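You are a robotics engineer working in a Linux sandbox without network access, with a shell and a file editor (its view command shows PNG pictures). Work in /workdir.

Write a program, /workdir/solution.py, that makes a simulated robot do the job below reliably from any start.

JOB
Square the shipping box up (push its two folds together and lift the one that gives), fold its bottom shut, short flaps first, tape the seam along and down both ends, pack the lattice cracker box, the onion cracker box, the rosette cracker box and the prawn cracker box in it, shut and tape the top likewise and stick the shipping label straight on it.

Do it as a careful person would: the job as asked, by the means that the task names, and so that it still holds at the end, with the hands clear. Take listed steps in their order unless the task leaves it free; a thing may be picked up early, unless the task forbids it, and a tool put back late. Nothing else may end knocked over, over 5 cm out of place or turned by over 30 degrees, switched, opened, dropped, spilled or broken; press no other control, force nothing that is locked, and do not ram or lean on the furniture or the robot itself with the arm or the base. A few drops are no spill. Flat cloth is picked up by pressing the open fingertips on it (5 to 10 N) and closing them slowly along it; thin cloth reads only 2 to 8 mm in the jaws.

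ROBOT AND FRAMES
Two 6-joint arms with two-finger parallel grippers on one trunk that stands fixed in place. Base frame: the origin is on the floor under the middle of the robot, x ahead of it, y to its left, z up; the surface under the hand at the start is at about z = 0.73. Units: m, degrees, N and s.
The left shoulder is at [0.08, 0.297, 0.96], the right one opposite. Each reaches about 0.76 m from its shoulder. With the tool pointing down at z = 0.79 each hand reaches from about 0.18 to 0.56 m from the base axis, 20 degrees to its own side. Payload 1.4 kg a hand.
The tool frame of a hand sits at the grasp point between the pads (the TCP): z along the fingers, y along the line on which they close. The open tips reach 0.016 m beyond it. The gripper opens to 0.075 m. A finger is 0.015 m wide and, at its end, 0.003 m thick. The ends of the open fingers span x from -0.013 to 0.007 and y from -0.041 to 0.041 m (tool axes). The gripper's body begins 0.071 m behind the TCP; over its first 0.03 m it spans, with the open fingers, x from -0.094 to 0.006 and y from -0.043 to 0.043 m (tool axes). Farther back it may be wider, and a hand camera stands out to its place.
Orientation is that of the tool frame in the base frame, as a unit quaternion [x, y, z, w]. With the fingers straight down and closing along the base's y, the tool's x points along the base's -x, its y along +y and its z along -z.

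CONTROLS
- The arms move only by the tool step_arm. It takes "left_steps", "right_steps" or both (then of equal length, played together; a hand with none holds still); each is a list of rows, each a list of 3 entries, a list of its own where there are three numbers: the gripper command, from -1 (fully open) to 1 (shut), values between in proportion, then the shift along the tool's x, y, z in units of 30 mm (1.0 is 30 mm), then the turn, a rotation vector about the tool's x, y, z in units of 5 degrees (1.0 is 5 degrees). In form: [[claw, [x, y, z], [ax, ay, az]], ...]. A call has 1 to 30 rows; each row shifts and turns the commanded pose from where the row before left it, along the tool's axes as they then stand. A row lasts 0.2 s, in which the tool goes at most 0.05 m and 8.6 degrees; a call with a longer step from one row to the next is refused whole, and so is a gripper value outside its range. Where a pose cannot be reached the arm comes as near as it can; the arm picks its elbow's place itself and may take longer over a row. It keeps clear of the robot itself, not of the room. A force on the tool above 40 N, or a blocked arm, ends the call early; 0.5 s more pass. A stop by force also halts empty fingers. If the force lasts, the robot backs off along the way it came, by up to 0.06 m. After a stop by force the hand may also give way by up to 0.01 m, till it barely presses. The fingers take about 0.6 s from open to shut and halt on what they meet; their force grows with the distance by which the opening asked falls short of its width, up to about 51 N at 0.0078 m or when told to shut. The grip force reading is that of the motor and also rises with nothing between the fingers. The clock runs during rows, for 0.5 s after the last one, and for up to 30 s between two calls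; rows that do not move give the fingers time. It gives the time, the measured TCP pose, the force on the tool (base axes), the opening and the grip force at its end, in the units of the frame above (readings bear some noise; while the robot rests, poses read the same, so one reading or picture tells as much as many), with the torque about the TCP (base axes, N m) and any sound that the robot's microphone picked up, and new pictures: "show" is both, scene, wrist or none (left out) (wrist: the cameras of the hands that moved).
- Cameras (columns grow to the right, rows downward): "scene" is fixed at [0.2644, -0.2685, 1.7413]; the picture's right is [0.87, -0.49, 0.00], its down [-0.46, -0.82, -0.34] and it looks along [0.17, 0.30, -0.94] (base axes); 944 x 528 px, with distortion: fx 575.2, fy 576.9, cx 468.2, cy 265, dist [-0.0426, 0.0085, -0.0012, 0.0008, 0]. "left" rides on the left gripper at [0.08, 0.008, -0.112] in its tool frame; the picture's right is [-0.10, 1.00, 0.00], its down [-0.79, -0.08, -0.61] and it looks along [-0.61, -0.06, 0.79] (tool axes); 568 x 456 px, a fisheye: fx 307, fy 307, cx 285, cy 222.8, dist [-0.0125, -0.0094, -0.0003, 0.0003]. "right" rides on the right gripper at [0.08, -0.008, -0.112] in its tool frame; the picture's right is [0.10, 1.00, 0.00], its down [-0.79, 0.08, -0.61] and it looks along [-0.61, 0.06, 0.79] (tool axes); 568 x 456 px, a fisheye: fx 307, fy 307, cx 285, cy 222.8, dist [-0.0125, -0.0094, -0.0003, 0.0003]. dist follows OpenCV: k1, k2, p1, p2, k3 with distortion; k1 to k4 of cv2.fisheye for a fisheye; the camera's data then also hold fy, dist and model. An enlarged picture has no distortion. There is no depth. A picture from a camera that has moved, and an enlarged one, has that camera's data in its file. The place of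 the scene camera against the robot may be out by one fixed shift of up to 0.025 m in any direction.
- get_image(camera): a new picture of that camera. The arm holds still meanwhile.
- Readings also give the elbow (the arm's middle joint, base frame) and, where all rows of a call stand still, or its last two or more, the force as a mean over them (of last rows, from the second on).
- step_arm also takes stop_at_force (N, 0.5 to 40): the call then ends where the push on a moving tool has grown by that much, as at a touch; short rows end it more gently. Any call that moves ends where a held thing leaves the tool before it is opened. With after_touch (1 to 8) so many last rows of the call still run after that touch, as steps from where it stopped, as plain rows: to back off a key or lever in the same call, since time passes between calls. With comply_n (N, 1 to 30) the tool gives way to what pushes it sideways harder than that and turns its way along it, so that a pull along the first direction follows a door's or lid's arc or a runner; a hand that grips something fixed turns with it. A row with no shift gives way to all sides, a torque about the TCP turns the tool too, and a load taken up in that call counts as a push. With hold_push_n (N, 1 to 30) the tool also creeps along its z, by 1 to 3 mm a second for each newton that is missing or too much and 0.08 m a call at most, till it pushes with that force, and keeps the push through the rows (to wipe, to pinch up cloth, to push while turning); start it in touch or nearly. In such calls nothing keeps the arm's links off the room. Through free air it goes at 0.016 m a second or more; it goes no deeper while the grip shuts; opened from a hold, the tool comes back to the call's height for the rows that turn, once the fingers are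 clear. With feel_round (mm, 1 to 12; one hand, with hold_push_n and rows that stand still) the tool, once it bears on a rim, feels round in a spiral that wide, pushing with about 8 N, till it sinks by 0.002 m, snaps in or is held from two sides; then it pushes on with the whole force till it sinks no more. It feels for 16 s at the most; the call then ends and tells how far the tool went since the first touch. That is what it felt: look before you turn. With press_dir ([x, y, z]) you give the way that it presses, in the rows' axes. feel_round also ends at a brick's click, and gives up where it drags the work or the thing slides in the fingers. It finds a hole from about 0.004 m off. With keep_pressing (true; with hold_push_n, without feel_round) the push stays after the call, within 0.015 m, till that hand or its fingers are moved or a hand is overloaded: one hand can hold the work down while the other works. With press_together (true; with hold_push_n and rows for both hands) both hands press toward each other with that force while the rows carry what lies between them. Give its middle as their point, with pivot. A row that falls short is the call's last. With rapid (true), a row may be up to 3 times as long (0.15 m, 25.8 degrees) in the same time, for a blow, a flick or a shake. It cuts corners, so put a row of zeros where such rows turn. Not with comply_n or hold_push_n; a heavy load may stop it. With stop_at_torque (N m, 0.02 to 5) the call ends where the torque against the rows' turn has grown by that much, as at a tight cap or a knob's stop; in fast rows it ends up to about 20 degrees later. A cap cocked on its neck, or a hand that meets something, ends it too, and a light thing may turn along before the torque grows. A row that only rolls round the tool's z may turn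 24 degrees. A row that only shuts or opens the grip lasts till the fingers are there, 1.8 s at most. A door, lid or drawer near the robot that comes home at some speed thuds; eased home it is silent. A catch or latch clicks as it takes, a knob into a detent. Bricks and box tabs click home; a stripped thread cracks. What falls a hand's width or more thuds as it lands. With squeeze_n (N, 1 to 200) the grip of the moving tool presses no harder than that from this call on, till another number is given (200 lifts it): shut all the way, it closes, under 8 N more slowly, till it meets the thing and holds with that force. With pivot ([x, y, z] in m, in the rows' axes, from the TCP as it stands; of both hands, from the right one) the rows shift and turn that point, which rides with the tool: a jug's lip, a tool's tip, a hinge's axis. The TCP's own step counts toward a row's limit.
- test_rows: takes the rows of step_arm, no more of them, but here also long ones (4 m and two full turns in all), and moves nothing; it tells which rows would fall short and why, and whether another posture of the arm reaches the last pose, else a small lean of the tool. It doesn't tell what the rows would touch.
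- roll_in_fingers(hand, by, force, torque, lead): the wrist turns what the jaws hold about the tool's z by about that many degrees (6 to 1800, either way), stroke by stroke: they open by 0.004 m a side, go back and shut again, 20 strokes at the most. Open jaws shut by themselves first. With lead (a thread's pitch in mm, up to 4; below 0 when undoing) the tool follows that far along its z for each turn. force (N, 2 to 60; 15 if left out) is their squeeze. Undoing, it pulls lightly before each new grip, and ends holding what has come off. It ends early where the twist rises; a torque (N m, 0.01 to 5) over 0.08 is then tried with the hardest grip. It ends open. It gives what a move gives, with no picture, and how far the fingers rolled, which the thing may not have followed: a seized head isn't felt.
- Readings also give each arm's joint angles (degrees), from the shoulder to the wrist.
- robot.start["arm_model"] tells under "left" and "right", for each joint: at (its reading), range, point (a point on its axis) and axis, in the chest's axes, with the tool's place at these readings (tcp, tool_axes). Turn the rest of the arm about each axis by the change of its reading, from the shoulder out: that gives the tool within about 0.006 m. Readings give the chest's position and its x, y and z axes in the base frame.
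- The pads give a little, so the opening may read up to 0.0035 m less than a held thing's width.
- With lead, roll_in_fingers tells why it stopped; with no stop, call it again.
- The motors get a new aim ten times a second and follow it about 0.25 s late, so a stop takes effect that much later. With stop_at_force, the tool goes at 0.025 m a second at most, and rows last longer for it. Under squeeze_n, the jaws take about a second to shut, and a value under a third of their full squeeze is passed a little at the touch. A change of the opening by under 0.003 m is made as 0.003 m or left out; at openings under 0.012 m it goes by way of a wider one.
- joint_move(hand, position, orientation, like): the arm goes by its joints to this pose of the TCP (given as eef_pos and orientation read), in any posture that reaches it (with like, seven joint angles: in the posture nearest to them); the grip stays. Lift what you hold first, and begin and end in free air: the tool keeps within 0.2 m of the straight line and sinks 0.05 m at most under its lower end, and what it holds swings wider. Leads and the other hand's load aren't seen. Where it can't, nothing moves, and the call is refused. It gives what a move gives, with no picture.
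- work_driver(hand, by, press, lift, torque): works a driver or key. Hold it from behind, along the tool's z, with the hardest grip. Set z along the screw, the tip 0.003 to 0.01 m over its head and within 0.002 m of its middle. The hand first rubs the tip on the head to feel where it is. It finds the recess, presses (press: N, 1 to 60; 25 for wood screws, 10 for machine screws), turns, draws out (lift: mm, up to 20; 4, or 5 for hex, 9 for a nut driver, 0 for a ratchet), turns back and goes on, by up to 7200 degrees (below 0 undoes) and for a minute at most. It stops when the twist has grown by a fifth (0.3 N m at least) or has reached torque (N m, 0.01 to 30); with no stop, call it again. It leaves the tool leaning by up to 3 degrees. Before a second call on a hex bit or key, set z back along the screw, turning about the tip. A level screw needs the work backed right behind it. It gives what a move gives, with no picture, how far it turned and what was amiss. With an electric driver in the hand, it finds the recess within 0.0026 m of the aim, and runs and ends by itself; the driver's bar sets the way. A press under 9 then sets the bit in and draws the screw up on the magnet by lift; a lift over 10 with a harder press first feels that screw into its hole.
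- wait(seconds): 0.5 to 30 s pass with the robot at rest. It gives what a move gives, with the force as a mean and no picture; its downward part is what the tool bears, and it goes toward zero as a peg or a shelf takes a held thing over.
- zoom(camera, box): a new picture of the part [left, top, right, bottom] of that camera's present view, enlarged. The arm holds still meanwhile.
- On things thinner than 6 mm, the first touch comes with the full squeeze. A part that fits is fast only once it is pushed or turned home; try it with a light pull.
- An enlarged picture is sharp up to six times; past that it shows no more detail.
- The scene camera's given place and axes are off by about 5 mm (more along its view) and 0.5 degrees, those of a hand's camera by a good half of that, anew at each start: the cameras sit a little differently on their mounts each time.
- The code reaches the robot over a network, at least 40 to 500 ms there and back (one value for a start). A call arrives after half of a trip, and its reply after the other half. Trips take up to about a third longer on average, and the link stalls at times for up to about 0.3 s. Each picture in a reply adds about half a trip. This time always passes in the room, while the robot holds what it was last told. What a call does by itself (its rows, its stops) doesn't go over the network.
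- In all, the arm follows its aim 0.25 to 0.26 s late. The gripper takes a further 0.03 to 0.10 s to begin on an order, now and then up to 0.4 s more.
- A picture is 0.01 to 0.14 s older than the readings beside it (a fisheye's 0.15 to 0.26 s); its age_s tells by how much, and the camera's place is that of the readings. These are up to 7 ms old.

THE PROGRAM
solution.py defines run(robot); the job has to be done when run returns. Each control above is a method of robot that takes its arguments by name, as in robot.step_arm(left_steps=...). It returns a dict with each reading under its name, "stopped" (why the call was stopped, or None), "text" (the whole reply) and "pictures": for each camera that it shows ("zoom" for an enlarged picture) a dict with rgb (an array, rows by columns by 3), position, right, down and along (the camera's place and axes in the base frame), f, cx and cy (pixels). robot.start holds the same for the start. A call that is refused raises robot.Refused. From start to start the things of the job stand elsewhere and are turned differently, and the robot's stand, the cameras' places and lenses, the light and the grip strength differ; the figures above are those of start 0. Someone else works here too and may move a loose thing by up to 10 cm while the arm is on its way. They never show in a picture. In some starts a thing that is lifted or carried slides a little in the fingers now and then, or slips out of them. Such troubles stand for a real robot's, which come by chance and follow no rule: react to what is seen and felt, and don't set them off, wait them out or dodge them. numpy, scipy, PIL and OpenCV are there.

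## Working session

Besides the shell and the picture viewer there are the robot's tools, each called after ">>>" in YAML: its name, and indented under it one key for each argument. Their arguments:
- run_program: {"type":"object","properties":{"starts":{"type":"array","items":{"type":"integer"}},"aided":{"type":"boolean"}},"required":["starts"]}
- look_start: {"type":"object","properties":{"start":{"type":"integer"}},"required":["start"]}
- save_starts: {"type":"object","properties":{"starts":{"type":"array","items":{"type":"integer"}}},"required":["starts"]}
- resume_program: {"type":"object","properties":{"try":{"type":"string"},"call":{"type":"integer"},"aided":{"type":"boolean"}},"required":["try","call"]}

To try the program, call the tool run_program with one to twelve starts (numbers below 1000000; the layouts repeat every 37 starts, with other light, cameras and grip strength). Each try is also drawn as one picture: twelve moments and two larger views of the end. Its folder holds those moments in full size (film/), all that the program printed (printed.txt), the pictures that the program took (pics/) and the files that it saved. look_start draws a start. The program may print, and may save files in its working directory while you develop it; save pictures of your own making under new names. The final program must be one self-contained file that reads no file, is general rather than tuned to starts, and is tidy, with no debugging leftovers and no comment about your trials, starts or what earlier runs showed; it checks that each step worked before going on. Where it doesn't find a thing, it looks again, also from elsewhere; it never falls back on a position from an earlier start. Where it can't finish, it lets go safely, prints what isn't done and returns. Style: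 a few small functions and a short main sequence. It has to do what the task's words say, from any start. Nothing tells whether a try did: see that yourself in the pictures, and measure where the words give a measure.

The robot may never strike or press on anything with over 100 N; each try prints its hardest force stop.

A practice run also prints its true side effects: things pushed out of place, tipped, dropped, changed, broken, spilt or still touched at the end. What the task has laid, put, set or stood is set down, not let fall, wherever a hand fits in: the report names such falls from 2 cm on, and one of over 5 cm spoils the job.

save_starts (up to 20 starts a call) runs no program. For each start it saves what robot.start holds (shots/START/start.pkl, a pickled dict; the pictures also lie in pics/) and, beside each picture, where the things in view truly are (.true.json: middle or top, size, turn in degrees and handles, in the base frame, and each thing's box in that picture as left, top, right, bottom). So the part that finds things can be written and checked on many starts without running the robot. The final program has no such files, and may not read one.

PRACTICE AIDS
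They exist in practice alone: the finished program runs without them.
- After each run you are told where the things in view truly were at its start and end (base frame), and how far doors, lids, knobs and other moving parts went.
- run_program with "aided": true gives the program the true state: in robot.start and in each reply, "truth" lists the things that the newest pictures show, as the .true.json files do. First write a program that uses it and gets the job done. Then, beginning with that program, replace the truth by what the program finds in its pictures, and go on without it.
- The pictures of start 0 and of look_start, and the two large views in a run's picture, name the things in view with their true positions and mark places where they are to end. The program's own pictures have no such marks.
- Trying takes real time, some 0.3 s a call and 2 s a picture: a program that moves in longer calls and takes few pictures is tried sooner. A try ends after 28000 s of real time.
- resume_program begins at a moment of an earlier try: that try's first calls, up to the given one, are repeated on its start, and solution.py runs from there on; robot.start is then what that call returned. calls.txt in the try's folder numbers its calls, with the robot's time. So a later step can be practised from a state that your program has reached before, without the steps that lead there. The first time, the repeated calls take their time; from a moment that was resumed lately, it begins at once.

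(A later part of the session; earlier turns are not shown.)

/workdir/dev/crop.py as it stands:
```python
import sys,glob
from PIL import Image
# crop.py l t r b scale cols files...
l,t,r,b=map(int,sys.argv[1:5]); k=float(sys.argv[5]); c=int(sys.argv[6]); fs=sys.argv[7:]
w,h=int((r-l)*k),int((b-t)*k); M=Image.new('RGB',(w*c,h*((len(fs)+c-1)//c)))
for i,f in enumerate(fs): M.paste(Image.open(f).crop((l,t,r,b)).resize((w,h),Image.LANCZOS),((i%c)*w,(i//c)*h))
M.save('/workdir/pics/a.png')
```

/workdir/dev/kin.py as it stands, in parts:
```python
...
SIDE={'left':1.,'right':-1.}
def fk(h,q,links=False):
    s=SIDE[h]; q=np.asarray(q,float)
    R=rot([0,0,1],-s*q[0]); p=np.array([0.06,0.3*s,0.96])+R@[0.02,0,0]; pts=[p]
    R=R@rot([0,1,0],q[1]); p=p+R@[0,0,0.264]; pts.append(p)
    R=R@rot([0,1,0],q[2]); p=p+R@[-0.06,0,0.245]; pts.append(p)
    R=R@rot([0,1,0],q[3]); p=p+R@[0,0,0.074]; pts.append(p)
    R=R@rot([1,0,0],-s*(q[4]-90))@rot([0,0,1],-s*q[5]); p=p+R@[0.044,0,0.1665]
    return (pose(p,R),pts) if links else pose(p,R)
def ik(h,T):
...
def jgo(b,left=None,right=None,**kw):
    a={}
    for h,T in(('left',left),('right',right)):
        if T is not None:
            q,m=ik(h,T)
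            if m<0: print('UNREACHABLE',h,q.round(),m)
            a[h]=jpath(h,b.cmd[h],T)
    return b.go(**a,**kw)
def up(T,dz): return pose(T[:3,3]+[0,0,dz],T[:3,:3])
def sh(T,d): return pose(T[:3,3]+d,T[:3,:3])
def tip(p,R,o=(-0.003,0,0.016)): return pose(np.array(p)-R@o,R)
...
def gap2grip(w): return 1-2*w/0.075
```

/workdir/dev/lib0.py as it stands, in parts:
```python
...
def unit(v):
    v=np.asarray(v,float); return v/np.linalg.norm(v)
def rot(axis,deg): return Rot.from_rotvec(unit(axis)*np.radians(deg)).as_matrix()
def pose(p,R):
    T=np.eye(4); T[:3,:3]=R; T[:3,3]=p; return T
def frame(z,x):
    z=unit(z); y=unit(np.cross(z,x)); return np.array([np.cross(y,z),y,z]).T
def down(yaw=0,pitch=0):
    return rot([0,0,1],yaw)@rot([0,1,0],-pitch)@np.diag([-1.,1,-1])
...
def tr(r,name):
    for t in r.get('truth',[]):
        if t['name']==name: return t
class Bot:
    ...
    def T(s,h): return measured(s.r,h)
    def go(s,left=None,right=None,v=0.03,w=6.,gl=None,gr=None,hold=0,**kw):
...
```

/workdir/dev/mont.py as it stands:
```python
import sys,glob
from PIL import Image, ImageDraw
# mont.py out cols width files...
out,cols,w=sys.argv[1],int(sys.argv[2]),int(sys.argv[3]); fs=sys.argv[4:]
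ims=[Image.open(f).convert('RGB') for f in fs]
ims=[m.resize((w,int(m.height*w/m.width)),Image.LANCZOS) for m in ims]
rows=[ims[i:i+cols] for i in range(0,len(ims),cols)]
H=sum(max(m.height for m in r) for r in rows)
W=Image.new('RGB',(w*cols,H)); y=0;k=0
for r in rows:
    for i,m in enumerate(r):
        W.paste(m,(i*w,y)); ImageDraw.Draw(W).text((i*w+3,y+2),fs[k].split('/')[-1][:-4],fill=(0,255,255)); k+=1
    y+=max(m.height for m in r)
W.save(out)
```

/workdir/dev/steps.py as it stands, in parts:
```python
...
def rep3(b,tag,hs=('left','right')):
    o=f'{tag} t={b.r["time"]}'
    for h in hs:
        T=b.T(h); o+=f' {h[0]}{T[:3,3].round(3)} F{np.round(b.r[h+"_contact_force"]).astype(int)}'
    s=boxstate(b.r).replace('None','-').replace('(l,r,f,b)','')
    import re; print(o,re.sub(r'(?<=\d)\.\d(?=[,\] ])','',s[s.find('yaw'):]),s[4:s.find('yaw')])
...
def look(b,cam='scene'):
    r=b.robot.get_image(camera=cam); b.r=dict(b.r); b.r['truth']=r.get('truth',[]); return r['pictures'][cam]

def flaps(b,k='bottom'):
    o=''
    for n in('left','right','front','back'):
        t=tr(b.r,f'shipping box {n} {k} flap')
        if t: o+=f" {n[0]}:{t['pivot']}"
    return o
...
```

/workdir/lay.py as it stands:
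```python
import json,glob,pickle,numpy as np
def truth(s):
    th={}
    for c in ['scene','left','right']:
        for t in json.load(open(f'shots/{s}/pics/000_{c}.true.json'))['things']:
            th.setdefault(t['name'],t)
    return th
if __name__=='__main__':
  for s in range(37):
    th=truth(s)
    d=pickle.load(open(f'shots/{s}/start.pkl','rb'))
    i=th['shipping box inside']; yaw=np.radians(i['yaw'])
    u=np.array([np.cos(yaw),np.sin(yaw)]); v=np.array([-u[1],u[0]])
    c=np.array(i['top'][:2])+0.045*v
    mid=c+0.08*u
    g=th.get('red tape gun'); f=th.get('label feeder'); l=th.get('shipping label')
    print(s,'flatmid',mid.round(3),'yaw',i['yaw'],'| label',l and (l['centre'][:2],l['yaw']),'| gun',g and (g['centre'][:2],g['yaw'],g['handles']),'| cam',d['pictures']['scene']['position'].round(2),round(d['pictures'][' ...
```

```bash
cd /workdir; cat dev/steps.py dev/e20.py dev/mk.sh dev/last.sh; cat runs/035_start25/calls.txt | cut -c1-150 | tail -40
```

```text
Z=np.array([0,0,1.])
def fl(r,n):
    t=tr(r,'shipping box '+n+' flap'); return np.array(t['pivot']),unit(t['axis'])
def rep3(b,tag,hs=('left','right')):
    o=f'{tag} t={b.r["time"]}'
    for h in hs:
        T=b.T(h); o+=f' {h[0]}{T[:3,3].round(3)} F{np.round(b.r[h+"_contact_force"]).astype(int)}'
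    s=boxstate(b.r).replace('None','-').replace('(l,r,f,b)','')
    import re; print(o,re.sub(r'(?<=\d)\.\d(?=[,\] ])','',s[s.find('yaw'):]),s[4:s.find('yaw')])
def wall(b):
    for n in('left wall','right wall'):
        t=tr(b.r,'shipping box '+n)
        if t: return t['now']
    t=tr(b.r,'shipping box back wall'); return 180-t['now']
def open_box(b):
    F=flatframe(b.robot.start); yaw=tr(b.robot.start,'shipping box inside')['yaw']
    P=lambda *p: F[:3,:3]@p+F[:3,3]; V=lambda *p: F[:3,:3]@p; u=V(1,0,0)
    RL=lean(yaw,18,yaw+90); RR=lean(yaw+180,14,yaw+90)
    L=tip(P(-0.212,0,0),RL); R=tip(P(0.22,0,0),RR)
    jgo(b,left=up(L,0.06),right=up(R,0.06),gl=1,gr=1)
    b.go(left=up(L,-0.014),right=up(R,-0.014),v=0.015)
    L[:3,3]=b.T('left')[:3,3]; z0=b.T('right')[2,3]; R[2,3]=z0
    pin=lambda f: push('left',L,V(0.9*f,0,-6))
    b.go(left=[pin(0),pin(3)],right=[up(R,0.008),sh(R,V(-0.075,0,0.006))],v=0.012)
    R[:2,3]=b.T('right')[:2,3]; bias=b.T('right')[2,3]-z0-0.006
    print("z0",L[2,3],z0)
    for hover in(0.007,0.005,0.009,0.003,0.006,0.008):
        for k in range(4):
            C=up(R,hover-bias); b.go(left=[pin(0),pin(3)],right=[sh(C,0.016*u),push('right',C,-4*u)],v=0.012)
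            e=b.T('right')[2,3]-z0-hover; bias+=e
            if abs(e)<0.001: break
        R[:2,3]=b.T('right')[:2,3]
        S=[(10,0),(12,0.025),(26,0.03),(24,0.07)]
        b.go(left=[pin(f) for f,z in S],right=[push('right',up(R,z+hover),-f*u) for f,z in S],v=0.008)
        d=(R[:3,3]-b.T('right')[:3,3])@u; print('hover',hover,k,'e %.4f'%e,'in %.3f'%d,'wall',wall(b),b.r['right_contact_force'])
        if d>0.025: break
        b.go(left=[pin(12),pin(3)],right=[push('right',up(R,hover),-12*u),up(R,hover)],v=0.015)
    def arc(a):
        t=np.radians(a); return sh(R,V(0.162*(np.cos(t)-1),0,0.162*np.sin(t)))
    b.go(left=[pin(4)]*2,right=[push('right',arc(a),-4*u) for a in(55,75)],v=0.015); rep3(b,'open')
    b.go(right=[arc(a) for a in(60,45,28)],v=0.02)
    b.go(right=sh(b.cmd['right'],V(0.03,0,0.05)),left=sh(L,V(-0.02,0,0.1)),v=0.015)
    jgo(b,left=pose([0.3,0.25,0.97],down(0,20)),right=pose([0.25,-0.4,0.97],down(0,20)))
    look(b); rep3(b,'rest'); assert wall(b)>12
def margin(h,Ts): return min(ik(h,T)[1] for T in Ts)
def flapframe(p,ex,ez): return pose(p,frame(ez,ex))

def look(b,cam='scene'):
    r=b.robot.get_image(camera=cam); b.r=dict(b.r); b.r['truth']=r.get('truth',[]); return r['pictures'][cam]

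def flaps(b,k='bottom'):
    o=''
    for n in('left','right','front','back'):
        t=tr(b.r,f'shipping box {n} {k} flap')
        if t: o+=f" {n[0]}:{t['pivot']}"
    return o
def wrist(T): return T[:3,3]-T[:3,:3]@[0.044,0,0.1665]
def stand_up(b,at=(0.47,-0.04)):
    h='left'; p,u=fl(b.r,'back bottom'); u=unit([u[0],u[1],0]); v=np.cross(Z,u); psi=40; c=np.radians(30)
    HE=pose([0.04,0,-0.062],rot([0,1,0],-psi)); ez=v*np.cos(c)-Z*np.sin(c)
    T=flapframe(p-0.08*v+0.08*ez,-u,ez)@HE; A=sh(T,-0.045*v+0.008*Z); E=flapframe([*at,0.95],[-1,0,0],[0,0,-1])@HE
    jgo(b,left=up(A,0.08),gl=-0.7); b.go(left=[A,T],v=0.015); rep3(b,'at',[h])
    b.go(left=up(T,0.005),gl=1,hold=5,squeeze_n=6); rep3(b,'pinch',[h]); print(b.r['left_grip_width'])
    U=sh(T,0.12*Z+0.02*v-0.03*u); b.go(left=U,v=0.012); rep3(b,'lift',[h]); print(b.r['left_grip_width'])
    b.go(left=U,hold=3,squeeze_n=200,show='both'); print(b.r['left_grip_width'])
    M=lerp(U,E,0.45); M[2,3]=E[2,3]+0.01
    b.go(left=M,v=0.015,w=4,show='scene'); rep3(b,'up',[h])
    b.go(left=E,v=0.015,w=5,hold=3,show='scene'); rep3(b,'turned',[h]); print(flaps(b))
    b.go(left=up(E,-0.04),v=0.01,show='both'); rep3(b,'down',[h]); print(flaps(b))
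def run(robot):
    b=Bot(robot,'033_start25'); look(b); h='right'
    L=sh(b.cmd['left'],[-0.055,-0.01,0]); b.go(left=[up(b.cmd['left'],0.06),up(L,0.06)],hold=5); rep3(b,'air',[])
    for k in(3,10): b.r=robot.wait(seconds=k); look(b); rep3(b,'air',[])
    p,u=fl(b.r,'back bottom'); X=unit([u[0],u[1],0]); X*=np.sign(X[0]); Y=np.cross(Z,X); D=p-0.11*X
    def at(th):
        t=np.radians(th); return tip(D-0.135*(np.cos(t)*X+np.sin(t)*Y)-0.03*Z,down(max(0,th-90)*0.8+10,50),(-0.013,0,0.016))
    jgo(b,right=up(at(40),0.03),gr=1); b.go(right=[at(th) for th in(40,70,100,120,138)],v=0.015); rep3(b,'over',[h])
    b.go(right=[at(th) for th in(120,100,70,55)],v=0.015); rep3(b,'back',[h])
    b.r=robot.wait(seconds=8); look(b); rep3(b,'air',[])
    b.go(right=[at(th) for th in(80,99)],v=0.015); rep3(b,'sq',[h])
    b.go(left=L,right=up(at(99),-0.045),v=0.01); rep3(b,'down',[h])
    b.go(gl=-0.3,hold=3); b.go(left=up(L,0.07),right=sh(b.cmd[h],-0.04*X)); jgo(b,left=pose([0.3,0.3,1.0],down(0,30)),right=pose([0.25,-0.25,1.05],down(0,20))); look(b); rep3(b,'free',[])
    p,u=fl(b.r,'left bottom'); Y=unit([u[0],u[1],0]); Y*=np.sign(Y[1]); X=np.cross(Y,Z); yaw=np.degrees(np.arctan2(X[1],X[0]))
    def pl(ph,r,pit=10):
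        t=np.radians(ph); return tip(p+r*(np.cos(t)*Z+np.sin(t)*X),down(yaw,pit),(-0.03,0,-0.002))
    def tp(ph,r,pit=10):
        t=np.radians(ph); return tip(p+r*(np.cos(t)*Z+np.sin(t)*X),down(yaw,pit),(0,0,0.016))
    b.go(right=pl(-3,0.11)); 
    for T,n in[(pl(-3,0.07),0),(pl(15,0.065),15),(pl(35,0.065),35),(pl(55,0.07),55),(tp(80,0.058),80),(tp(105,0.06),105),(tp(130,0.06,0),130),(tp(150,0.06,0),150)]:
        b.go(right=T,v=0.01); rep3(b,n,[h])
    look(b)
    b.go(right=[tp(100,0.06),up(tp(60,0.06),0.08)],v=0.02); b.go(right=pose([0.25,-0.35,1.05],down(0,30)),show='scene'); rep3(b,'off',[h])
    for k in(10,): b.r=robot.wait(seconds=k); look(b); rep3(b,'wait',[])
#!/bin/bash
# usage: mk.sh lib exp
cd /workdir; cat "$@" > solution.py; python3 -c "import ast;ast.parse(open('solution.py').read())"
#!/bin/bash
# last.sh [n pics] [cols] [width] [pattern]: log + montage of the latest run
cd /workdir; d=$(ls -d runs/* | tail -1); echo $d; cut -c1-${W:-200} $d/log.txt | tail -${L:-70}; grep -i -A6 "traceback" $d/printed.txt | head -20
python3 dev/mont.py pics/a.png ${2:-3} ${3:-520} $(ls $d/pics/*${4:-}.png | tail -${1:-3})
38 84.6 s step_arm
39 85.8 s step_arm
40 87.0 s step_arm
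41 87.3 s get_image
42 89.3 s step_arm
43 91.8 s step_arm
44 102.8 s wait
45 103.1 s get_image
46 103.6 s get_image
47 104.1 s get_image
48 106.9 s step_arm
49 110.7 s wait
50 111.1 s get_image
51 122.1 s wait
52 122.4 s get_image
53 126.5 s step_arm
54 131.1 s step_arm
55 135.0 s step_arm
56 143.8 s wait
57 144.1 s get_image
58 146.7 s step_arm
59 148.8 s step_arm
60 150.8 s step_arm
61 152.3 s step_arm
62 156.3 s step_arm
63 156.7 s get_image
64 158.7 s step_arm
65 160.4 s step_arm
66 161.8 s step_arm
67 163.3 s step_arm
68 164.7 s step_arm
69 166.2 s step_arm
70 167.6 s step_arm
71 169.1 s step_arm
72 170.5 s step_arm
73 170.8 s get_image
74 173.8 s step_arm
75 176.7 s step_arm
76 187.7 s wait
77 188.0 s get_image
```

```bash
cd /workdir; cat runs/035_start25/log.txt | cut -c1-220; ls runs/035_start25/pics; ls runs/035_start25; python3 lay.py | head -40
```

```text
air t=106.9 yaw 0 tilt 83 wall 75 bot [1, -1, -0, -3] top [-1, -, -, 0] [0.388, -0.187, 0.883] 
air t=110.7 yaw 0 tilt 83 wall 75 bot [1, -1, -0, -3] top [-1, -, -, 0] [0.387, -0.187, 0.883] 
air t=122.1 yaw 0 tilt 83 wall 75 bot [1, -1, -0, -3] top [-1, -, -, 0] [0.387, -0.187, 0.882] 
over t=131.1 r[ 0.399 -0.143  0.917] F[-5  0  0] yaw 2 tilt 83 wall 130 bot [4, -, -0, -1] top [-1, -, -0, 0] [0.538, -0.142, 0.884] 
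back t=135.0 r[ 0.222 -0.151  0.919] F[1 1 1] yaw 1 tilt 83 wall 82 bot [1, -1, -0, -1] top [-1, -, -, 0] [0.413, -0.185, 0.883] 
air t=143.8 yaw 1 tilt 83 wall 82 bot [1, -1, -0, -1] top [-1, -, -, 0] [0.412, -0.186, 0.884] 
sq t=146.7 r[ 0.313 -0.178  0.914] F[-2  0 -1] yaw 1 tilt 83 wall 92 bot [1, -1, -0, -1] top [-1, -, -0, 0] [0.44, -0.186, 0.882] 
down t=148.8 r[ 0.325 -0.172  0.881] F[-1  1  1] yaw 2 tilt 90 wall 94 bot [2, -1, -0, 2] top [-1, -, 0, 0] [0.457, -0.199, 0.862] 
free t=156.3 yaw 3 tilt 90 wall 90 bot [1, -1, -0, 1] top [-1, -, 0, -] [0.457, -0.198, 0.861] 
0 t=160.4 r[ 0.31  -0.122  0.976] F[-1  1  1] yaw 3 tilt 90 wall 90 bot [1, -1, -0, 1] top [-1, -, 0, 0] [0.457, -0.198, 0.861] 
15 t=161.8 r[ 0.324 -0.122  0.967] F[-2 -1  0] yaw 2 tilt 90 wall 83 bot [2, -1, -0, 1] top [-1, -, 0, 0] [0.457, -0.198, 0.861] 
35 t=163.3 r[ 0.344 -0.122  0.956] F[-3 -1  0] yaw 3 tilt 90 wall 82 bot [2, -1, -0, 1] top [-1, -, 0, 0] [0.483, -0.196, 0.861] 
55 t=164.7 r[ 0.364 -0.12   0.949] F[-4 -1  2] yaw 4 tilt 90 wall 82 bot [6, -1, -0, 1] top [-1, -, 0, 0] [0.501, -0.194, 0.861] 
80 t=166.2 r[ 0.395 -0.118  0.947] F[-4  0  4] yaw 4 tilt 90 wall 82 bot [11, -1, -0, 1] top [-1, -, 0, 0] [0.524, -0.191, 0.861] 
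105 t=167.6 r[ 0.414 -0.114  0.938] F[ 1 -1 12] yaw 4 tilt 90 wall 82 bot [25, -1, -1, 1] top [-1, -, -1, 2] [0.524, -0.189, 0.861] 
130 t=169.1 r[ 0.403 -0.115  0.911] F[-3 -1  7] yaw 4 tilt 90 wall 82 bot [43, -1, -4, 1] top [-1, -, -0, 1] [0.524, -0.19, 0.861] 
150 t=170.5 r[ 0.396 -0.114  0.902] F[ 0  0 14] yaw 4 tilt 90 wall 82 bot [46, -, -5, 1] top [-1, -, -0, 1] [0.524, -0.19, 0.861] 
off t=176.7 r[ 0.255 -0.351  1.052] F[1 1 1] yaw 5 tilt 90 wall 82 bot [22, -, -1, 1] top [-1, -, -0, -] [0.544, -0.193, 0.861] 
wait t=187.7 yaw 5 tilt 90 wall 82 bot [22, -, -1, 1] top [-1, -, -0, -] [0.544, -0.193, 0.861] 
065_scene.json
065_scene.png
066_scene.json
066_scene.png
067_scene.json
067_scene.png
071_scene.json
071_scene.png
074_scene.json
074_scene.png
081_scene.json
081_scene.png
088_scene.json
088_scene.png
099_scene.json
099_scene.png
101_scene.json
101_scene.png
104_scene.json
104_scene.png
calls.txt
cmds.pkl
film
film.png
log.txt
pics
printed.txt
solution.py
0 flatmid [ 0.4   -0.118] yaw -90.0 | label ([0.525, 0.212], -90.0) | gun None | cam [ 0.26 -0.27  1.74] 575 L [0.31 0.25 1.03] R [ 0.27 -0.02  0.95]
1 flatmid [ 0.355 -0.168] yaw -70.0 | label ([0.514, 0.154], -88.0) | gun None | cam [0.24 0.02 1.81] 515 L [0.31 0.24 1.01] R [ 0.27 -0.01  0.95]
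2 flatmid [ 0.5   -0.168] yaw -90.0 | label ([0.625, 0.162], -90.0) | gun None | cam [0.34 0.14 1.8 ] 440 L [0.28 0.18 0.99] R [ 0.27 -0.04  0.98]
3 flatmid [ 0.524 -0.126] yaw -70.0 | label ([0.644, 0.243], -107.0) | gun None | cam [ 0.19 -0.19  1.72] 577 L [0.35 0.31 0.97] R [ 0.27 -0.01  0.95]
4 flatmid [ 0.436 -0.136] yaw -75.0 | label ([0.648, 0.145], -66.0) | gun None | cam [ 0.23 -0.21  2.09] 675 L [0.38 0.33 0.95] R [ 0.27 -0.05  1.  ]
5 flatmid [ 0.494 -0.161] yaw -72.0 | label ([0.675, 0.216], -64.0) | gun None | cam [0.4  0.26 1.77] 423 L [0.34 0.2  0.95] R [ 0.26 -0.08  1.  ]
6 flatmid [ 0.256 -0.278] yaw -164.0 | label ([0.562, -0.119], -130.0) | gun None | cam [-0.2  -0.2   2.09] 675 L [0.27 0.03 0.95] R [ 0.34 -0.3   0.98]
7 flatmid [ 0.416 -0.108] yaw -126.0 | label ([0.552, 0.203], -100.0) | gun None | cam [ 0.23 -0.22  1.74] 586 L [0.28 0.28 1.02] R [ 0.27 -0.05  0.95]
8 flatmid [ 0.526 -0.182] yaw -61.0 | label ([0.617, 0.159], -91.0) | gun None | cam [ 0.28 -0.2   1.74] 610 L [0.35 0.18 0.95] R [ 0.32 -0.1   0.95]
9 flatmid [ 0.435 -0.246] yaw -108.0 | label ([0.718, -0.053], -123.0) | gun ([0.248, -0.459], -22.0, [[0.155, -0.44, 0.759]]) | cam [0.26 0.2  2.15] 675 L [0.31 0.12 0.99] R [ 0.29 -0.16  0.97]
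10 flatmid [ 0.35  -0.212] yaw -78.0 | label ([0.561, 0.074], -67.0) | gun None | cam [ 0.19 -0.36  1.74] 533 L [0.29 0.17 1.02] R [ 0.27 -0.06  0.97]
11 flatmid [ 0.448 -0.236] yaw -75.0 | label ([0.606, 0.197], -80.0) | gun None | cam [ 0.14 -0.36  2.08] 675 L [0.3  0.16 1.02] R [ 0.31 -0.12  0.98]
12 flatmid [ 0.51  -0.097] yaw 3.0 | label ([0.644, 0.121], -88.0) | gun None | cam [ 0.25 -0.17  1.79] 642 L [0.35 0.19 0.95] R [ 0.26 -0.08  1.  ]
13 flatmid [ 0.5   -0.168] yaw -90.0 | label ([0.625, 0.162], -90.0) | gun None | cam [ 0.12 -0.35  2.08] 675 L [0.31 0.24 0.95] R [ 0.32 -0.08  0.95]
14 flatmid [ 0.484 -0.106] yaw -87.0 | label ([0.66, 0.126], -100.0) | gun None | cam [ 0.35 -0.26  1.78] 526 L [0.38 0.32 0.95] R [ 0.27 -0.04  0.97]
15 flatmid [ 0.477 -0.082] yaw -88.0 | label ([0.641, 0.232], -110.0) | gun None | cam [0.31 0.   1.83] 531 L [0.3  0.26 0.97] R [ 0.27 -0.01  0.95]
16 flatmid [ 0.405 -0.155] yaw -100.0 | label ([0.568, 0.188], -93.0) | gun None | cam [ 0.08 -0.27  2.1 ] 675 L [0.32 0.23 0.97] R [ 0.27 -0.04  0.99]
17 flatmid [ 0.5   -0.168] yaw -90.0 | label ([0.625, 0.162], -90.0) | gun None | cam [0.05 0.2  2.07] 674 L [0.33 0.22 1.  ] R [ 0.32 -0.1   0.98]
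18 flatmid [ 0.352 -0.212] yaw -105.0 | label ([0.709, -0.069], -98.0) | gun ([0.194, -0.438], -34.0, [[0.107, -0.401, 0.759]]) | cam [0.24 0.12 1.79] 507 L [0.26 0.46 0.98] R [ 0.37 -0.19  0.95]
19 flatmid [ 0.401 -0.202] yaw -81.0 | label ([0.494, 0.203], -71.0) | gun None | cam [ 0.24 -0.31  1.73] 501 L [0.29 0.17 1.01] R [ 0.27 -0.05  0.95]
20 flatmid [ 0.45  -0.168] yaw -90.0 | label ([0.575, 0.162], -90.0) | gun None | cam [ 0.12 -0.3   2.08] 675 L [0.32 0.23 0.98] R [ 0.27 -0.02  0.95]
21 flatmid [ 0.349 -0.309] yaw -133.0 | label ([0.681, -0.095], -144.0) | gun None | cam [0.07 0.07 2.22] 675 L [0.29 0.42 0.94] R [ 0.33 -0.22  1.  ]
22 flatmid [ 0.395 -0.202] yaw -110.0 | label ([0.696, -0.087], -138.0) | gun ([0.201, -0.379], -45.0, [[0.124, -0.325, 0.759]]) | cam [0.07 0.2  2.09] 675 L [0.35 0.18 0.95] R [ 0.35 -0.18  0.95]
23 flatmid [ 0.305 -0.26 ] yaw -135.0 | label ([0.627, -0.115], -135.0) | gun None | cam [0.18 0.24 2.16] 675 L [0.28 0.43 0.94] R [ 0.35 -0.17  0.95]
24 flatmid [ 0.435 -0.15 ] yaw -87.0 | label ([0.568, 0.172], -90.0) | gun None | cam [ 0.29 -0.8   1.43] 598 L [0.31 0.25 0.98] R [ 0.27 -0.04  0.95]
25 flatmid [ 0.479 -0.158] yaw -96.0 | label ([0.665, 0.283], -54.0) | gun None | cam [0.33 0.06 1.8 ] 604 L [0.37 0.25 0.95] R [ 0.27 -0.04  0.95]
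26 flatmid [ 0.513 -0.153] yaw -98.0 | label ([0.575, 0.162], -90.0) | gun None | cam [ 0.28 -0.11  1.79] 643 L [0.36 0.25 0.95] R [ 0.32 -0.1   0.95]
27 flatmid [ 0.414 -0.155] yaw -100.0 | label ([0.594, 0.14], -79.0) | gun None | cam [ 0.09 -0.35  2.08] 675 L [0.28 0.27 1.01] R [ 0.27 -0.05  0.95]
28 flatmid [ 0.396 -0.271] yaw -157.0 | label ([0.719, -0.138], -101.0) | gun ([0.155, -0.478], -41.0, [[0.074, -0.429, 0.759]]) | cam [0.59 0.18 1.82] 458 L [0.29 0.43 0.96] R [ 0.35 -0.27  0.95]
29 flatmid [ 0.511 -0.199] yaw -88.0 | label ([0.729, 0.07], -122.0) | gun None | cam [ 0.38 -0.21  1.78] 617 L [0.3  0.14 0.99] R [ 0.33 -0.08  0.95]
30 flatmid [ 0.497 -0.101] yaw -73.0 | label ([0.671, 0.152], -70.0) | gun None | cam [ 0.28 -0.19  1.74] 628 L [0.32 0.24 0.95] R [ 0.27 -0.02  0.95]
31 flatmid [ 0.266 -0.252] yaw -131.0 | label ([0.554, -0.097], -130.0) | gun None | cam [-0.19 -0.48  1.5 ] 510 L [0.31 0.14 0.99] R [ 0.37 -0.22  0.95]
32 flatmid [ 0.45  -0.118] yaw -90.0 | label ([0.575, 0.212], -90.0) | gun None | cam [ 0.29 -0.19  1.77] 611 L [0.34 0.26 1.  ] R [ 0.27 -0.05  0.95]
33 flatmid [ 0.467 -0.158] yaw -106.0 | label ([0.602, 0.307], -87.0) | gun None | cam [ 0.34 -0.11  1.76] 520 L [0.37 0.31 0.95] R [ 0.27 -0.03  0.99]
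34 flatmid [ 0.405 -0.275] yaw -151.0 | label ([0.732, -0.115], -138.0) | gun ([0.156, -0.497], -14.0, [[0.061, -0.491, 0.759]]) | cam [0.3  0.23 2.12] 668 L [0.31 0.1  0.95] R [ 0.33 -0.21  0.99]
35 flatmid [ 0.508 -0.17 ] yaw -124.0 | label ([0.619, 0.1], -85.0) | gun None | cam [ 0.32 -0.23  1.75] 590 L [0.3  0.14 1.01] R [ 0.32 -0.1   0.95]
36 flatmid [ 0.282 -0.223] yaw -148.0 | label ([0.68, -0.017], -132.0) | gun None | cam [0.28 0.18 1.81] 488 L [0.27 0.45 0.95] R [ 0.38 -0.22  0.95]
```

View /workdir/start0/pics/000_scene.png

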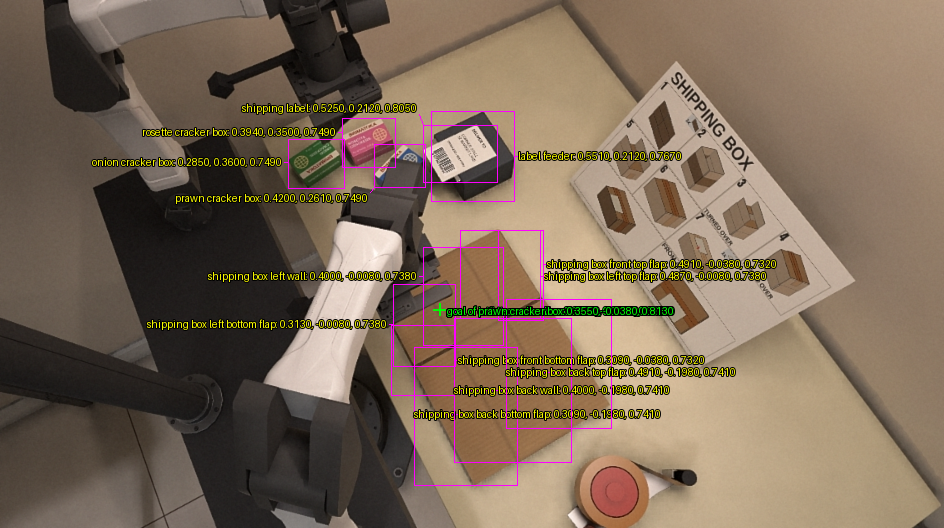

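```bash
cd /workdir; cat > dev/col.py <<'EOF'
def hand_spheres(w=0.0):
    S=[]
    for s in(-1,1):
        y=s*(w/2+0.002)
        S+=[(0.003,y,0.012,.004),(-0.009,y,0.012,.004),(0.002,y,-0.025,.005),(-0.045,y,-0.025,.005),(0,y,-0.055,.007),(-0.07,y,-0.052,.006)]
        S+=[(x,s*0.028,-0.086,.016) for x in(-0.079,-0.044,-0.009)]
    S+=[(-0.044,0,-0.122,.036),(-0.044,0,-0.1665,.04),(0.03,0,-0.122,.012),(0.085,0,-0.118,.022)]
    return np.array(S)
def spheres(h,T,w=0.0):
    q=ik(h,T)[0]; _,(a,e,j4,j5)=fk(h,q,True); S=hand_spheres(w)
    P=[np.c_[S[:,:3]@T[:3,:3].T+T[:3,3],S[:,3]]]
    az=rot([0,0,1],-SIDE[h]*q[0]); out=-(az@rot([0,1,0],q[1]+q[2]+q[3]))[:,0]
    P.append([[*(j5+0.07*out),.034],[*(j4+0.04*out),.034]]+[[*(a+(e-a)*k),.045] for k in(.3,.65,1)]+[[*(e+(j4-e)*k),.04] for k in(.25,.5,.75,1)])
    return np.vstack(P)
def armgap(A,B): return (np.linalg.norm(A[:,None,:3]-B[None,:,:3],axis=2)-A[:,None,3]-B[None,:,3]).min()
def boxgap(S,F,half):
    d=np.abs((S[:,:3]-F[:3,3])@F[:3,:3])-half
    return (np.linalg.norm(np.maximum(d,0),axis=1)+np.minimum(d.max(1),0)-S[:,3]).min()
def bframe(c,head,z): return pose([c[0],c[1],z],rot([0,0,1],head))
def at(F,*p): return F[:3,:3]@p+F[:3,3]
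def flap_tip(B,e,half,ph,r,along,R,o):
    """B: x along the seam; e: inward direction (box axes)"""
    e=np.array(e,float); t=np.radians(ph)
    p=-half*e+r*(np.cos(t)*Z+np.sin(t)*e)+0.002*(np.sin(t)*Z-np.cos(t)*e)+along
    return tip(at(B,*p),B[:3,:3]@R,o)
def short_pose(B,h,ph,r=0.055,fw=None):
    s=SIDE[h]; e=np.array([s,0,0.]); ln=np.interp(ph,[0,70,135],[45,40,14])
    fw=(0 if h=='left' else 20) if fw is None else fw
    z=-Z+np.tan(np.radians(ln))*e+np.tan(np.radians(fw))*np.array([0,1,0])
    return flap_tip(B,e,0.11,ph,r,np.array([0,0.02*fw/20,0]),frame(z,-e),(np.interp(ph,[30,90],[-0.013,0.007]),0,0.016))
EOF
cat > /tmp/c1.py <<'EOF'
import os; os.chdir('/tmp')
exec(''.join(open('/workdir/dev/'+f).read()+'\n' for f in('lib0.py','kin.py','gun.py','steps.py','col.py')))
print=builtins.print
for c,head in[((0.43,-0.08),-68),((0.43,-0.08),-80),((0.48,-0.1),-75),((0.38,-0.15),-75),((0.38,0),-85)]:
    B=bframe(c,head,0.907); print(c,head)
    long=[(B@pose([0,s*0.08,0.04],np.eye(3)),[0.11,0.002,0.044]) for s in(-1,1)]
    for ph in(0,45,90,135):
        L,R=short_pose(B,'left',ph,fw=10),short_pose(B,'right',ph); SL,SR=spheres('left',L,0.04),spheres('right',R)
        print('  ',ph,ik('left',L)[0].round(),round(ik('left',L)[1]),ik('right',R)[0].round(),round(ik('right',R)[1]),'arms %.3f'%armgap(SL,SR),'flaps %.3f %.3f'%(min(boxgap(SL,*o) for o in long),min(boxgap(SR,*o) for o in long)))
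EOF
python3 /tmp/c1.py; python3 - <<'EOF'
import sys; sys.path.insert(0,'/workdir')
import json,glob
for s in range(37):
    o=None
    for f in glob.glob(f'/workdir/shots/{s}/**/*.true.json',recursive=True):
        J=json.load(open(f)); J=J if isinstance(J,list) else J.get('things',J)
        for t in J:
            if 'gun' in t['name']: o=t
    print(s,o and (o['name'],o['centre'][:2],o['yaw']),end=' | ')
EOF
```

```text
(0.43, -0.08) -68
   0 [ 34.   3. 114.  20.  73. -31.] 61 [   1.   34.   69.   78.   43. -119.] -1 arms 0.225 flaps 0.043 0.052
   45 [ 39.  13. 104.  23.  78. -29.] 65 [   8.   27.   82.   64.   47. -108.] 10 arms 0.128 flaps 0.042 0.040
   90 [ 43.  26.  88.  33.  85. -26.] 55 [ 16.  22.  94.  47.  58. -96.] 22 arms 0.037 flaps 0.028 0.020
   135 [ 45.  41.  71.  52.  94. -24.] 36 [ 23.  22. 102.  36.  77. -89.] 29 arms -0.009 flaps 0.024 0.015
(0.43, -0.08) -80
   0 [ 28.  10. 105.  28.  62. -46.] 60 [   0.   20.   90.   59.   44. -103.] 15 arms 0.225 flaps 0.043 0.052
   45 [ 34.  17.  97.  29.  67. -42.] 59 [  8.  16.  97.  48.  49. -92.] 26 arms 0.128 flaps 0.042 0.040
   90 [ 40.  28.  85.  36.  77. -39.] 52 [ 18.  15. 104.  37.  62. -82.] 36 arms 0.037 flaps 0.028 0.020
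   135 [ 44.  41.  70.  52.  90. -37.] 36 [ 24.  19. 106.  32.  82. -77.] 41 arms -0.012 flaps 0.024 0.015
(0.48, -0.1) -75
   0 [ 29.  18.  95.  27.  65. -41.] 61 [  -2.   40.   60.   77.   43. -114.] 4 arms 0.225 flaps 0.043 0.052
   45 [ 34.  27.  84.  31.  71. -38.] 56 [   5.   33.   73.   63.   47. -103.] 15 arms 0.128 flaps 0.042 0.040
   90 [ 39.  40.  67.  42.  79. -36.] 38 [ 12.  28.  86.  48.  59. -93.] 25 arms 0.037 flaps 0.028 0.020
   135 [ 42.  57.  42.  64.  91. -34.] 13 [ 18.  29.  92.  38.  78. -87.] 31 arms -0.009 flaps 0.024 0.015
(0.38, -0.15) -75
   0 [ 45.   7. 110.  20.  76. -29.] 65 [ -11.   19.   91.   76.   44. -126.] -8 arms 0.225 flaps 0.043 0.052
   45 [ 49.  17.  99.  23.  80. -26.] 65 [  -3.   12.  102.   62.   46. -113.] 5 arms 0.128 flaps 0.042 0.040
   90 [ 52.  31.  81.  35.  86. -24.] 53 [  7.   6. 114.  45.  57. -99.] 19 arms 0.037 flaps 0.028 0.020
   135 [ 54.  47.  60.  56.  94. -22.] 32 [ 15.   6. 122.  32.  77. -90.] 28 arms -0.009 flaps 0.024 0.015
(0.38, 0) -85
   0 [ 16.  -1. 116.  38.  53. -63.] 50 [ 15.   3. 112.  36.  51. -78.] 40 arms 0.225 flaps 0.043 0.052
   45 [ 25.   3. 113.  33.  60. -55.] 55 [ 24.   5. 113.  30.  59. -69.] 49 arms 0.128 flaps 0.042 0.040
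   90 [ 34.  11. 108.  33.  72. -49.] 55 [ 34.  10. 111.  27.  73. -61.] 57 arms 0.037 flaps 0.028 0.020
   135 [ 39.  21. 101.  41.  87. -46.] 47 [ 40.  18. 108.  30.  90. -57.] 58 arms -0.023 flaps 0.024 0.015
0 None | 1 None | 2 None | 3 None | 4 None | 5 None | 6 None | 7 None | 8 None | 9 ('red tape gun', [0.248, -0.459], -22.0) | 10 None | 11 None | 12 None | 13 None | 14 None | 15 None | 16 None | 17 None | 18 ('red tape gun', [0.194, -0.438], -34.0) | 19 None | 20 None | 21 None | 22 ('red tape gun', [0.201, -0.379], -45.0) | 23 None | 24 None | 25 None | 26 None | 27 None | 28 ('red tape gun', [0.155, -0.478], -41.0) | 29 None | 30 None | 31 None | 32 None | 33 None | 34 ('red tape gun', [0.156, -0.497], -14.0) | 35 None | 36 None | 
```

```bash
cd /workdir; cat >> dev/col.py <<'EOF'
def truebox(b,k='bottom',z=None):
    look(b); P={}
    for n in('left','right','front','back'):
        t=tr(b.r,f'shipping box {n} {k} flap')
        if t: P[n]=(np.array(t['pivot']),unit(t['axis']))
    n='back' if 'back' in P else 'front'; a=P[n][1]*[1,1,0]; a=unit(a*np.sign(a@[1,-1,0]))
    c=(P['front'][0]+P['back'][0])/2 if 'front' in P and 'back' in P else (P['left'][0]+P['right'][0])/2
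    return bframe(c,np.degrees(np.arctan2(a[1],a[0])),P[n][0][2]-0.004)
def head(F): return np.degrees(np.arctan2(F[1,0],F[0,0]))
EOF
cat > dev/e21.py <<'EOF'
def run(robot):
    b=Bot(robot,'035_start25'); look(b)
    jgo(b,right=pose([0.22,-0.35,1.02],down(0,20)))
    B0=truebox(b); print(B0[:3,3],head(B0))
    B1=bframe((0.44,-0.08),-75,B0[2,3]); L=B1@np.linalg.inv(B0)@b.cmd['left']
    b.go(left=L,v=0.015,w=5); b.go(left=up(L,-0.055),v=0.01); rep3(b,'down',['left'])
    b.go(gl=-0.3,hold=3); b.go(left=sh(b.cmd['left'],0.1*Z+[-0.03,0.06,0]),gl=-0.3)
    B=truebox(b); rep3(b,'free',[]); print(B[:3,3],head(B),flaps(b))
    SL=lambda ph,r=0.055: short_pose(B,'left',ph,r,fw=10); SR=lambda ph,r=0.055: short_pose(B,'right',ph,r)
    a=B[:3,0]
    jgo(b,left=sh(SL(0),0.06*Z-0.04*a),right=sh(SR(0),0.06*Z+0.04*a),gl=gap2grip(0.04),gr=1)
    b.go(left=sh(SL(0),-0.03*a),right=sh(SR(0),0.03*a))
    for ph in(0,15,30,45,60,75,90):
        b.go(left=SL(ph),right=SR(ph),v=0.012,**({'show':'scene'} if ph in(45,90) else {})); rep3(b,ph)
    b.go(left=[SL(60),sh(SL(45),-0.03*a+0.03*Z)],right=[SR(90),SR(90)],v=0.015); rep3(b,'lback')
    for ph in(110,125,140): b.go(right=SR(ph),v=0.012); rep3(b,ph)
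    b.go(right=[SR(110),SR(80),sh(SR(45),0.03*a+0.03*Z)],v=0.015,show='scene'); rep3(b,'rback')
    b.go(left=[SL(45),SL(90)],v=0.015); rep3(b,90)
    for ph in(110,125,140): b.go(left=SL(ph),v=0.012); rep3(b,ph)
    b.go(left=[SL(110),SL(80),sh(SL(45),-0.05*a+0.05*Z)],v=0.015,show='scene'); rep3(b,'lback')
    b.r=robot.wait(seconds=8); look(b); rep3(b,'wait',[])
EOF
dev/mk.sh dev/lib0.py dev/kin.py dev/gun.py dev/steps.py dev/col.py dev/e21.py
```

```text
(no output)
```

>>> resume_program:
  try: "035_start25"
  call: 57
  aided: true

```text
start 25: the program ran to its end; ended at 203 s after 30 calls; force stops 0; side effects: order carton front bottom is still touched; picture: runs/036_start25/film.png
truly, at the start (base frame, m): shipping box middle [0.487, -0.078, 0.732], turned -96.0 degrees; lattice cracker box middle [0.438, 0.198, 0.749], turned -59.0 degrees; shipping box inside top [0.443, -0.074, 0.813], turned -96.0 degrees; onion cracker box middle [0.428, 0.38, 0.749], turned -116.0 degrees; rosette cracker box middle [0.608, 0.143, 0.749], turned 148.0 degrees; prawn cracker box middle [0.547, 0.274, 0.749], turned -74.0 degrees; shipping label middle [0.665, 0.283, 0.805], turned -54.0 degrees; shipping box left bottom flap middle [0.403, -0.04, 0.738], turned to 0.0 degrees (shut 90.0, open 0.0); shipping box front bottom flap middle [0.396, -0.069, 0.732], turned to 0.0 degrees (shut 90.0, open 0.0); shipping box back bottom flap middle [0.381, -0.229, 0.741], turned to 0.0 degrees (shut 90.0, open 0.0); shipping box left wall middle [0.49, -0.048, 0.738], turned to 2.0 degrees (shut 90.0, open 0.0); shipping box back wall middle [0.472, -0.238, 0.741], turned to 178.0 degrees (shut 90.0, open 0.0); label feeder middle [0.686,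 0.298, 0.767], turned -54.0 degrees; shipping box left top flap middle [0.577, -0.057, 0.738], turned to 0.0 degrees (shut 90.0, open 0.0); shipping box front top flap middle [0.578, -0.087, 0.732], turned to 0.0 degrees (shut 90.0, open 0.0); shipping box back top flap middle [0.562, -0.247, 0.741], turned to 0.0 degrees (shut 90.0, open 0.0)
truly, at the end (base frame, m): shipping box middle [0.44, -0.162, 0.865], turned -7.0 degrees; lattice cracker box middle [0.438, 0.198, 0.749], turned -59.0 degrees; shipping box inside top [0.45, -0.079, 0.907], turned -7.0 degrees; onion cracker box middle [0.428, 0.38, 0.749], turned -116.0 degrees; rosette cracker box middle [0.612, 0.147, 0.749], turned 149.0 degrees; prawn cracker box middle [0.547, 0.274, 0.749], turned -74.0 degrees; shipping label middle [0.665, 0.283, 0.805], turned -54.0 degrees; shipping box front bottom flap middle [0.44, -0.158, 0.956], turned to 1.5 degrees (shut 90.0, open 0.0); shipping box left bottom flap middle [0.388, -0.088, 0.95], turned to 0.8 degrees (shut 90.0, open 0.0); shipping box right bottom flap middle [0.609, -0.117, 0.951], turned to -0.8 degrees (shut 90.0, open 0.0); shipping box back bottom flap middle [0.556, -0.046, 0.953], turned to 1.4 degrees (shut 90.0, open 0.0); shipping box left wall middle [0.387, -0.09, 0.863], turned to 50.7 degrees (shut 90.0, open 0.0); shipping box right wall middle [0.609, -0.119, 0.863], turned to 50.7 degrees (shut 90.0, open 0.0); shipping box back wall middle [0.556, -0.047, 0.861], turned to 129.3 degrees (shut 90.0, open 0.0); shipping box front top flap middle [0.44, -0.163, 0.773], turned to 1.0 degrees (shut 90.0, open 0.0); shipping box left top flap middle [0.387, -0.091, 0.776], turned to -1.1 degrees (shut 90.0, open 0.0)
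truly, parts that move: shipping box left bottom flap turns from 90 (shut) to 0 (open) degrees: 0 at the start, -0.8 to 4 on the way, 0.8 at the end; shipping box front bottom flap turns from 90 (shut) to 0 (open) degrees: 0 at the start, -1.6 to 3.5 on the way, 1.5 at the end; shipping box back bottom flap turns from 90 (shut) to 0 (open) degrees: 0 at the start, -3 to 4 on the way, 1.4 at the end; shipping box left wall turns from 90 (shut) to 0 (open) degrees: 2 at the start, 2 to 130.8 on the way, 50.7 at the end; shipping box back wall turns from 90 (shut) to 0 (open) degrees: 178 at the start, 49.2 to 178 on the way, 129.3 at the end; shipping box left top flap turns from 90 (shut) to 0 (open) degrees: 0 at the start, -1.3 to 0 on the way, -1.1 at the end; shipping box front top flap turns from 90 (shut) to 0 (open) degrees: 0 at the start, -0.6 to 1 on the way, 1 at the end; shipping box back top flap turns from 90 (shut) to 0 (open) degrees: 0 at the start, -2 to 0.8 on the way, -2 at the end
```

```bash
cd /workdir; W=230 dev/last.sh 1; python3 dev/crop.py 380 100 780 440 1.2 3 $(ls $(ls -d runs/* | tail -1)/pics/*scene.png | tail -6)
```

```text
runs/036_start25
[ 0.422 -0.111  0.948] 1.1457628381751035
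  clamp left [ 31.  49.  27.  73.  63. -37.] -2
down t=154.8 l[ 0.493 -0.025  0.992] F[ 3 -1  5] yaw -75 tilt 89 wall 75 bot [1, -1, -0, -0] top [-1, -, -, 0] [0.342, -0.071, 0.866] 
free t=159.0 yaw -75 tilt 90 wall 75 bot [1, -1, -0, -0] top [-1, -, -, 0] [0.343, -0.068, 0.861] 
[ 0.425 -0.067  0.908] -74.99507961713978  l:[0.397, 0.041, 0.908] r:[0.453, -0.176, 0.908] f:[0.343, -0.068, 0.912] b:[0.507, -0.066, 0.912]
0 t=168.1 l[0.397 0.066 0.966] F[-2  1  0] r[ 0.481 -0.192  0.963] F[ 2 -1  1] yaw -75 tilt 90 wall 75 bot [1, -0, -0, -0] top [-1, 0, -, -] [0.343, -0.068, 0.861] 
15 t=169.3 l[0.402 0.054 0.965] F[-3  2 -1] r[ 0.476 -0.179  0.964] F[ 3 -1  0] yaw -64 tilt 90 wall 75 bot [1, 1, -0, -0] top [-1, 0, -, -] [0.359, -0.077, 0.861] 
30 t=170.6 l[0.406 0.042 0.959] F[-2  2 -1] r[ 0.474 -0.168  0.957] F[ 3 -1  0] yaw -46 tilt 90 wall 61 bot [2, 2, -0, -0] top [-1, 0, -, -] [0.365, -0.081, 0.861] 
45 t=171.8 l[0.41  0.026 0.956] F[-2  3  0] r[ 0.469 -0.153  0.953] F[ 3 -2  0] yaw -34 tilt 90 wall 48 bot [3, 1, -0, -0] top [-1, 0, -, -] [0.374, -0.08, 0.861] 
60 t=173.2 l[0.411 0.014 0.95 ] F[-3  4 -1] r[ 0.474 -0.142  0.953] F[ 5 -2  2] yaw -28 tilt 90 wall 37 bot [3, 1, -1, -0] top [-1, 0, -, -] [0.375, -0.077, 0.861] 
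75 t=174.4 l[0.414 0.001 0.945] F[-2  3  0] r[ 0.473 -0.133  0.943] F[ 4 -2  0] yaw -22 tilt 90 wall 27 bot [3, 1, -1, -0] top [-1, -, -0, -] [0.373, -0.077, 0.861] 
90 t=175.7 l[ 0.418 -0.007  0.938] F[-2  2  2] r[ 0.462 -0.124  0.931] F[ 2 -3  3] yaw -3 tilt 90 wall 26 bot [0, 0, 1, 1] top [-1, -, -0, -] [0.395, -0.097, 0.861] 
lback t=177.9 l[0.405 0.048 0.984] F[ 3 -1  0] r[ 0.46  -0.121  0.931] F[2 0 0] yaw -8 tilt 97 wall 42 bot [0, 0, 1, 1] top [-1, -, -0, -] [0.41, -0.104, 0.874] 
110 t=179.1 l[0.405 0.048 0.984] F[1 0 0] r[ 0.461 -0.113  0.924] F[0 0 4] yaw -8 tilt 101 wall 42 bot [-0, 0, 3, 1] top [-1, -, -0, -] [0.413, -0.089, 0.88] 
125 t=180.4 l[0.405 0.049 0.984] F[ 2 -1  0] r[ 0.459 -0.122  0.907] F[0 0 1] yaw -8 tilt 103 wall 40 bot [0, 0, 1, 1] top [-1, -, -0, -] [0.411, -0.079, 0.882] 
140 t=181.6 l[0.405 0.049 0.984] F[ 1 -1  1] r[ 0.459 -0.132  0.892] F[0 0 1] yaw -7 tilt 103 wall 39 bot [0, 0, 1, 1] top [-1, -, -0, -] [0.411, -0.077, 0.881] 
rback t=184.5 l[0.405 0.049 0.984] F[ 1 -1  0] r[ 0.472 -0.178  0.987] F[-1  0 -2] yaw -11 tilt 90 wall 57 bot [0, 0, 1, 1] top [-1, -, -0, -] [0.431, -0.151, 0.861] 
90 t=186.7 l[ 0.42  -0.006  0.936] F[-3  2  1] r[ 0.472 -0.178  0.987] F[-1  0 -1] yaw -9 tilt 90 wall 54 bot [0, 0, 1, 2] top [-1, -, -, 0] [0.431, -0.155, 0.861] 
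110 t=187.9 l[ 0.428 -0.011  0.932] F[-2  3  4] r[ 0.473 -0.178  0.987] F[-2  1 -1] yaw -7 tilt 90 wall 49 bot [0, -0, 1, 3] top [-1, -, -, -0] [0.431, -0.156, 0.861] 
125 t=189.1 l[ 0.432 -0.013  0.932] F[-2  3  7] r[ 0.473 -0.178  0.987] F[-1  0  0] yaw -7 tilt 90 wall 46 bot [0, -0, 1, 4] top [-1, -, -, -1] [0.431, -0.157, 0.861] 
140 t=190.4 l[ 0.431 -0.012  0.931] F[-4  4  9] r[ 0.473 -0.179  0.987] F[-2 -1 -1] yaw -7 tilt 90 wall 45 bot [0, -0, 1, 3] top [-1, -, -, -2] [0.431, -0.157, 0.861] 
lback t=193.4 l[0.402 0.067 1.005] F[ 1 -1  0] r[ 0.473 -0.179  0.987] F[-2  0 -2] yaw -7 tilt 92 wall 50 bot [0, -0, 1, 1] top [-1, -, 1, -] [0.44, -0.162, 0.865] 
wait t=202.4 yaw -7 tilt 91 wall 50 bot [0, -0, 1, 1] top [-1, -, 1, -] [0.44, -0.162, 0.865] 
```

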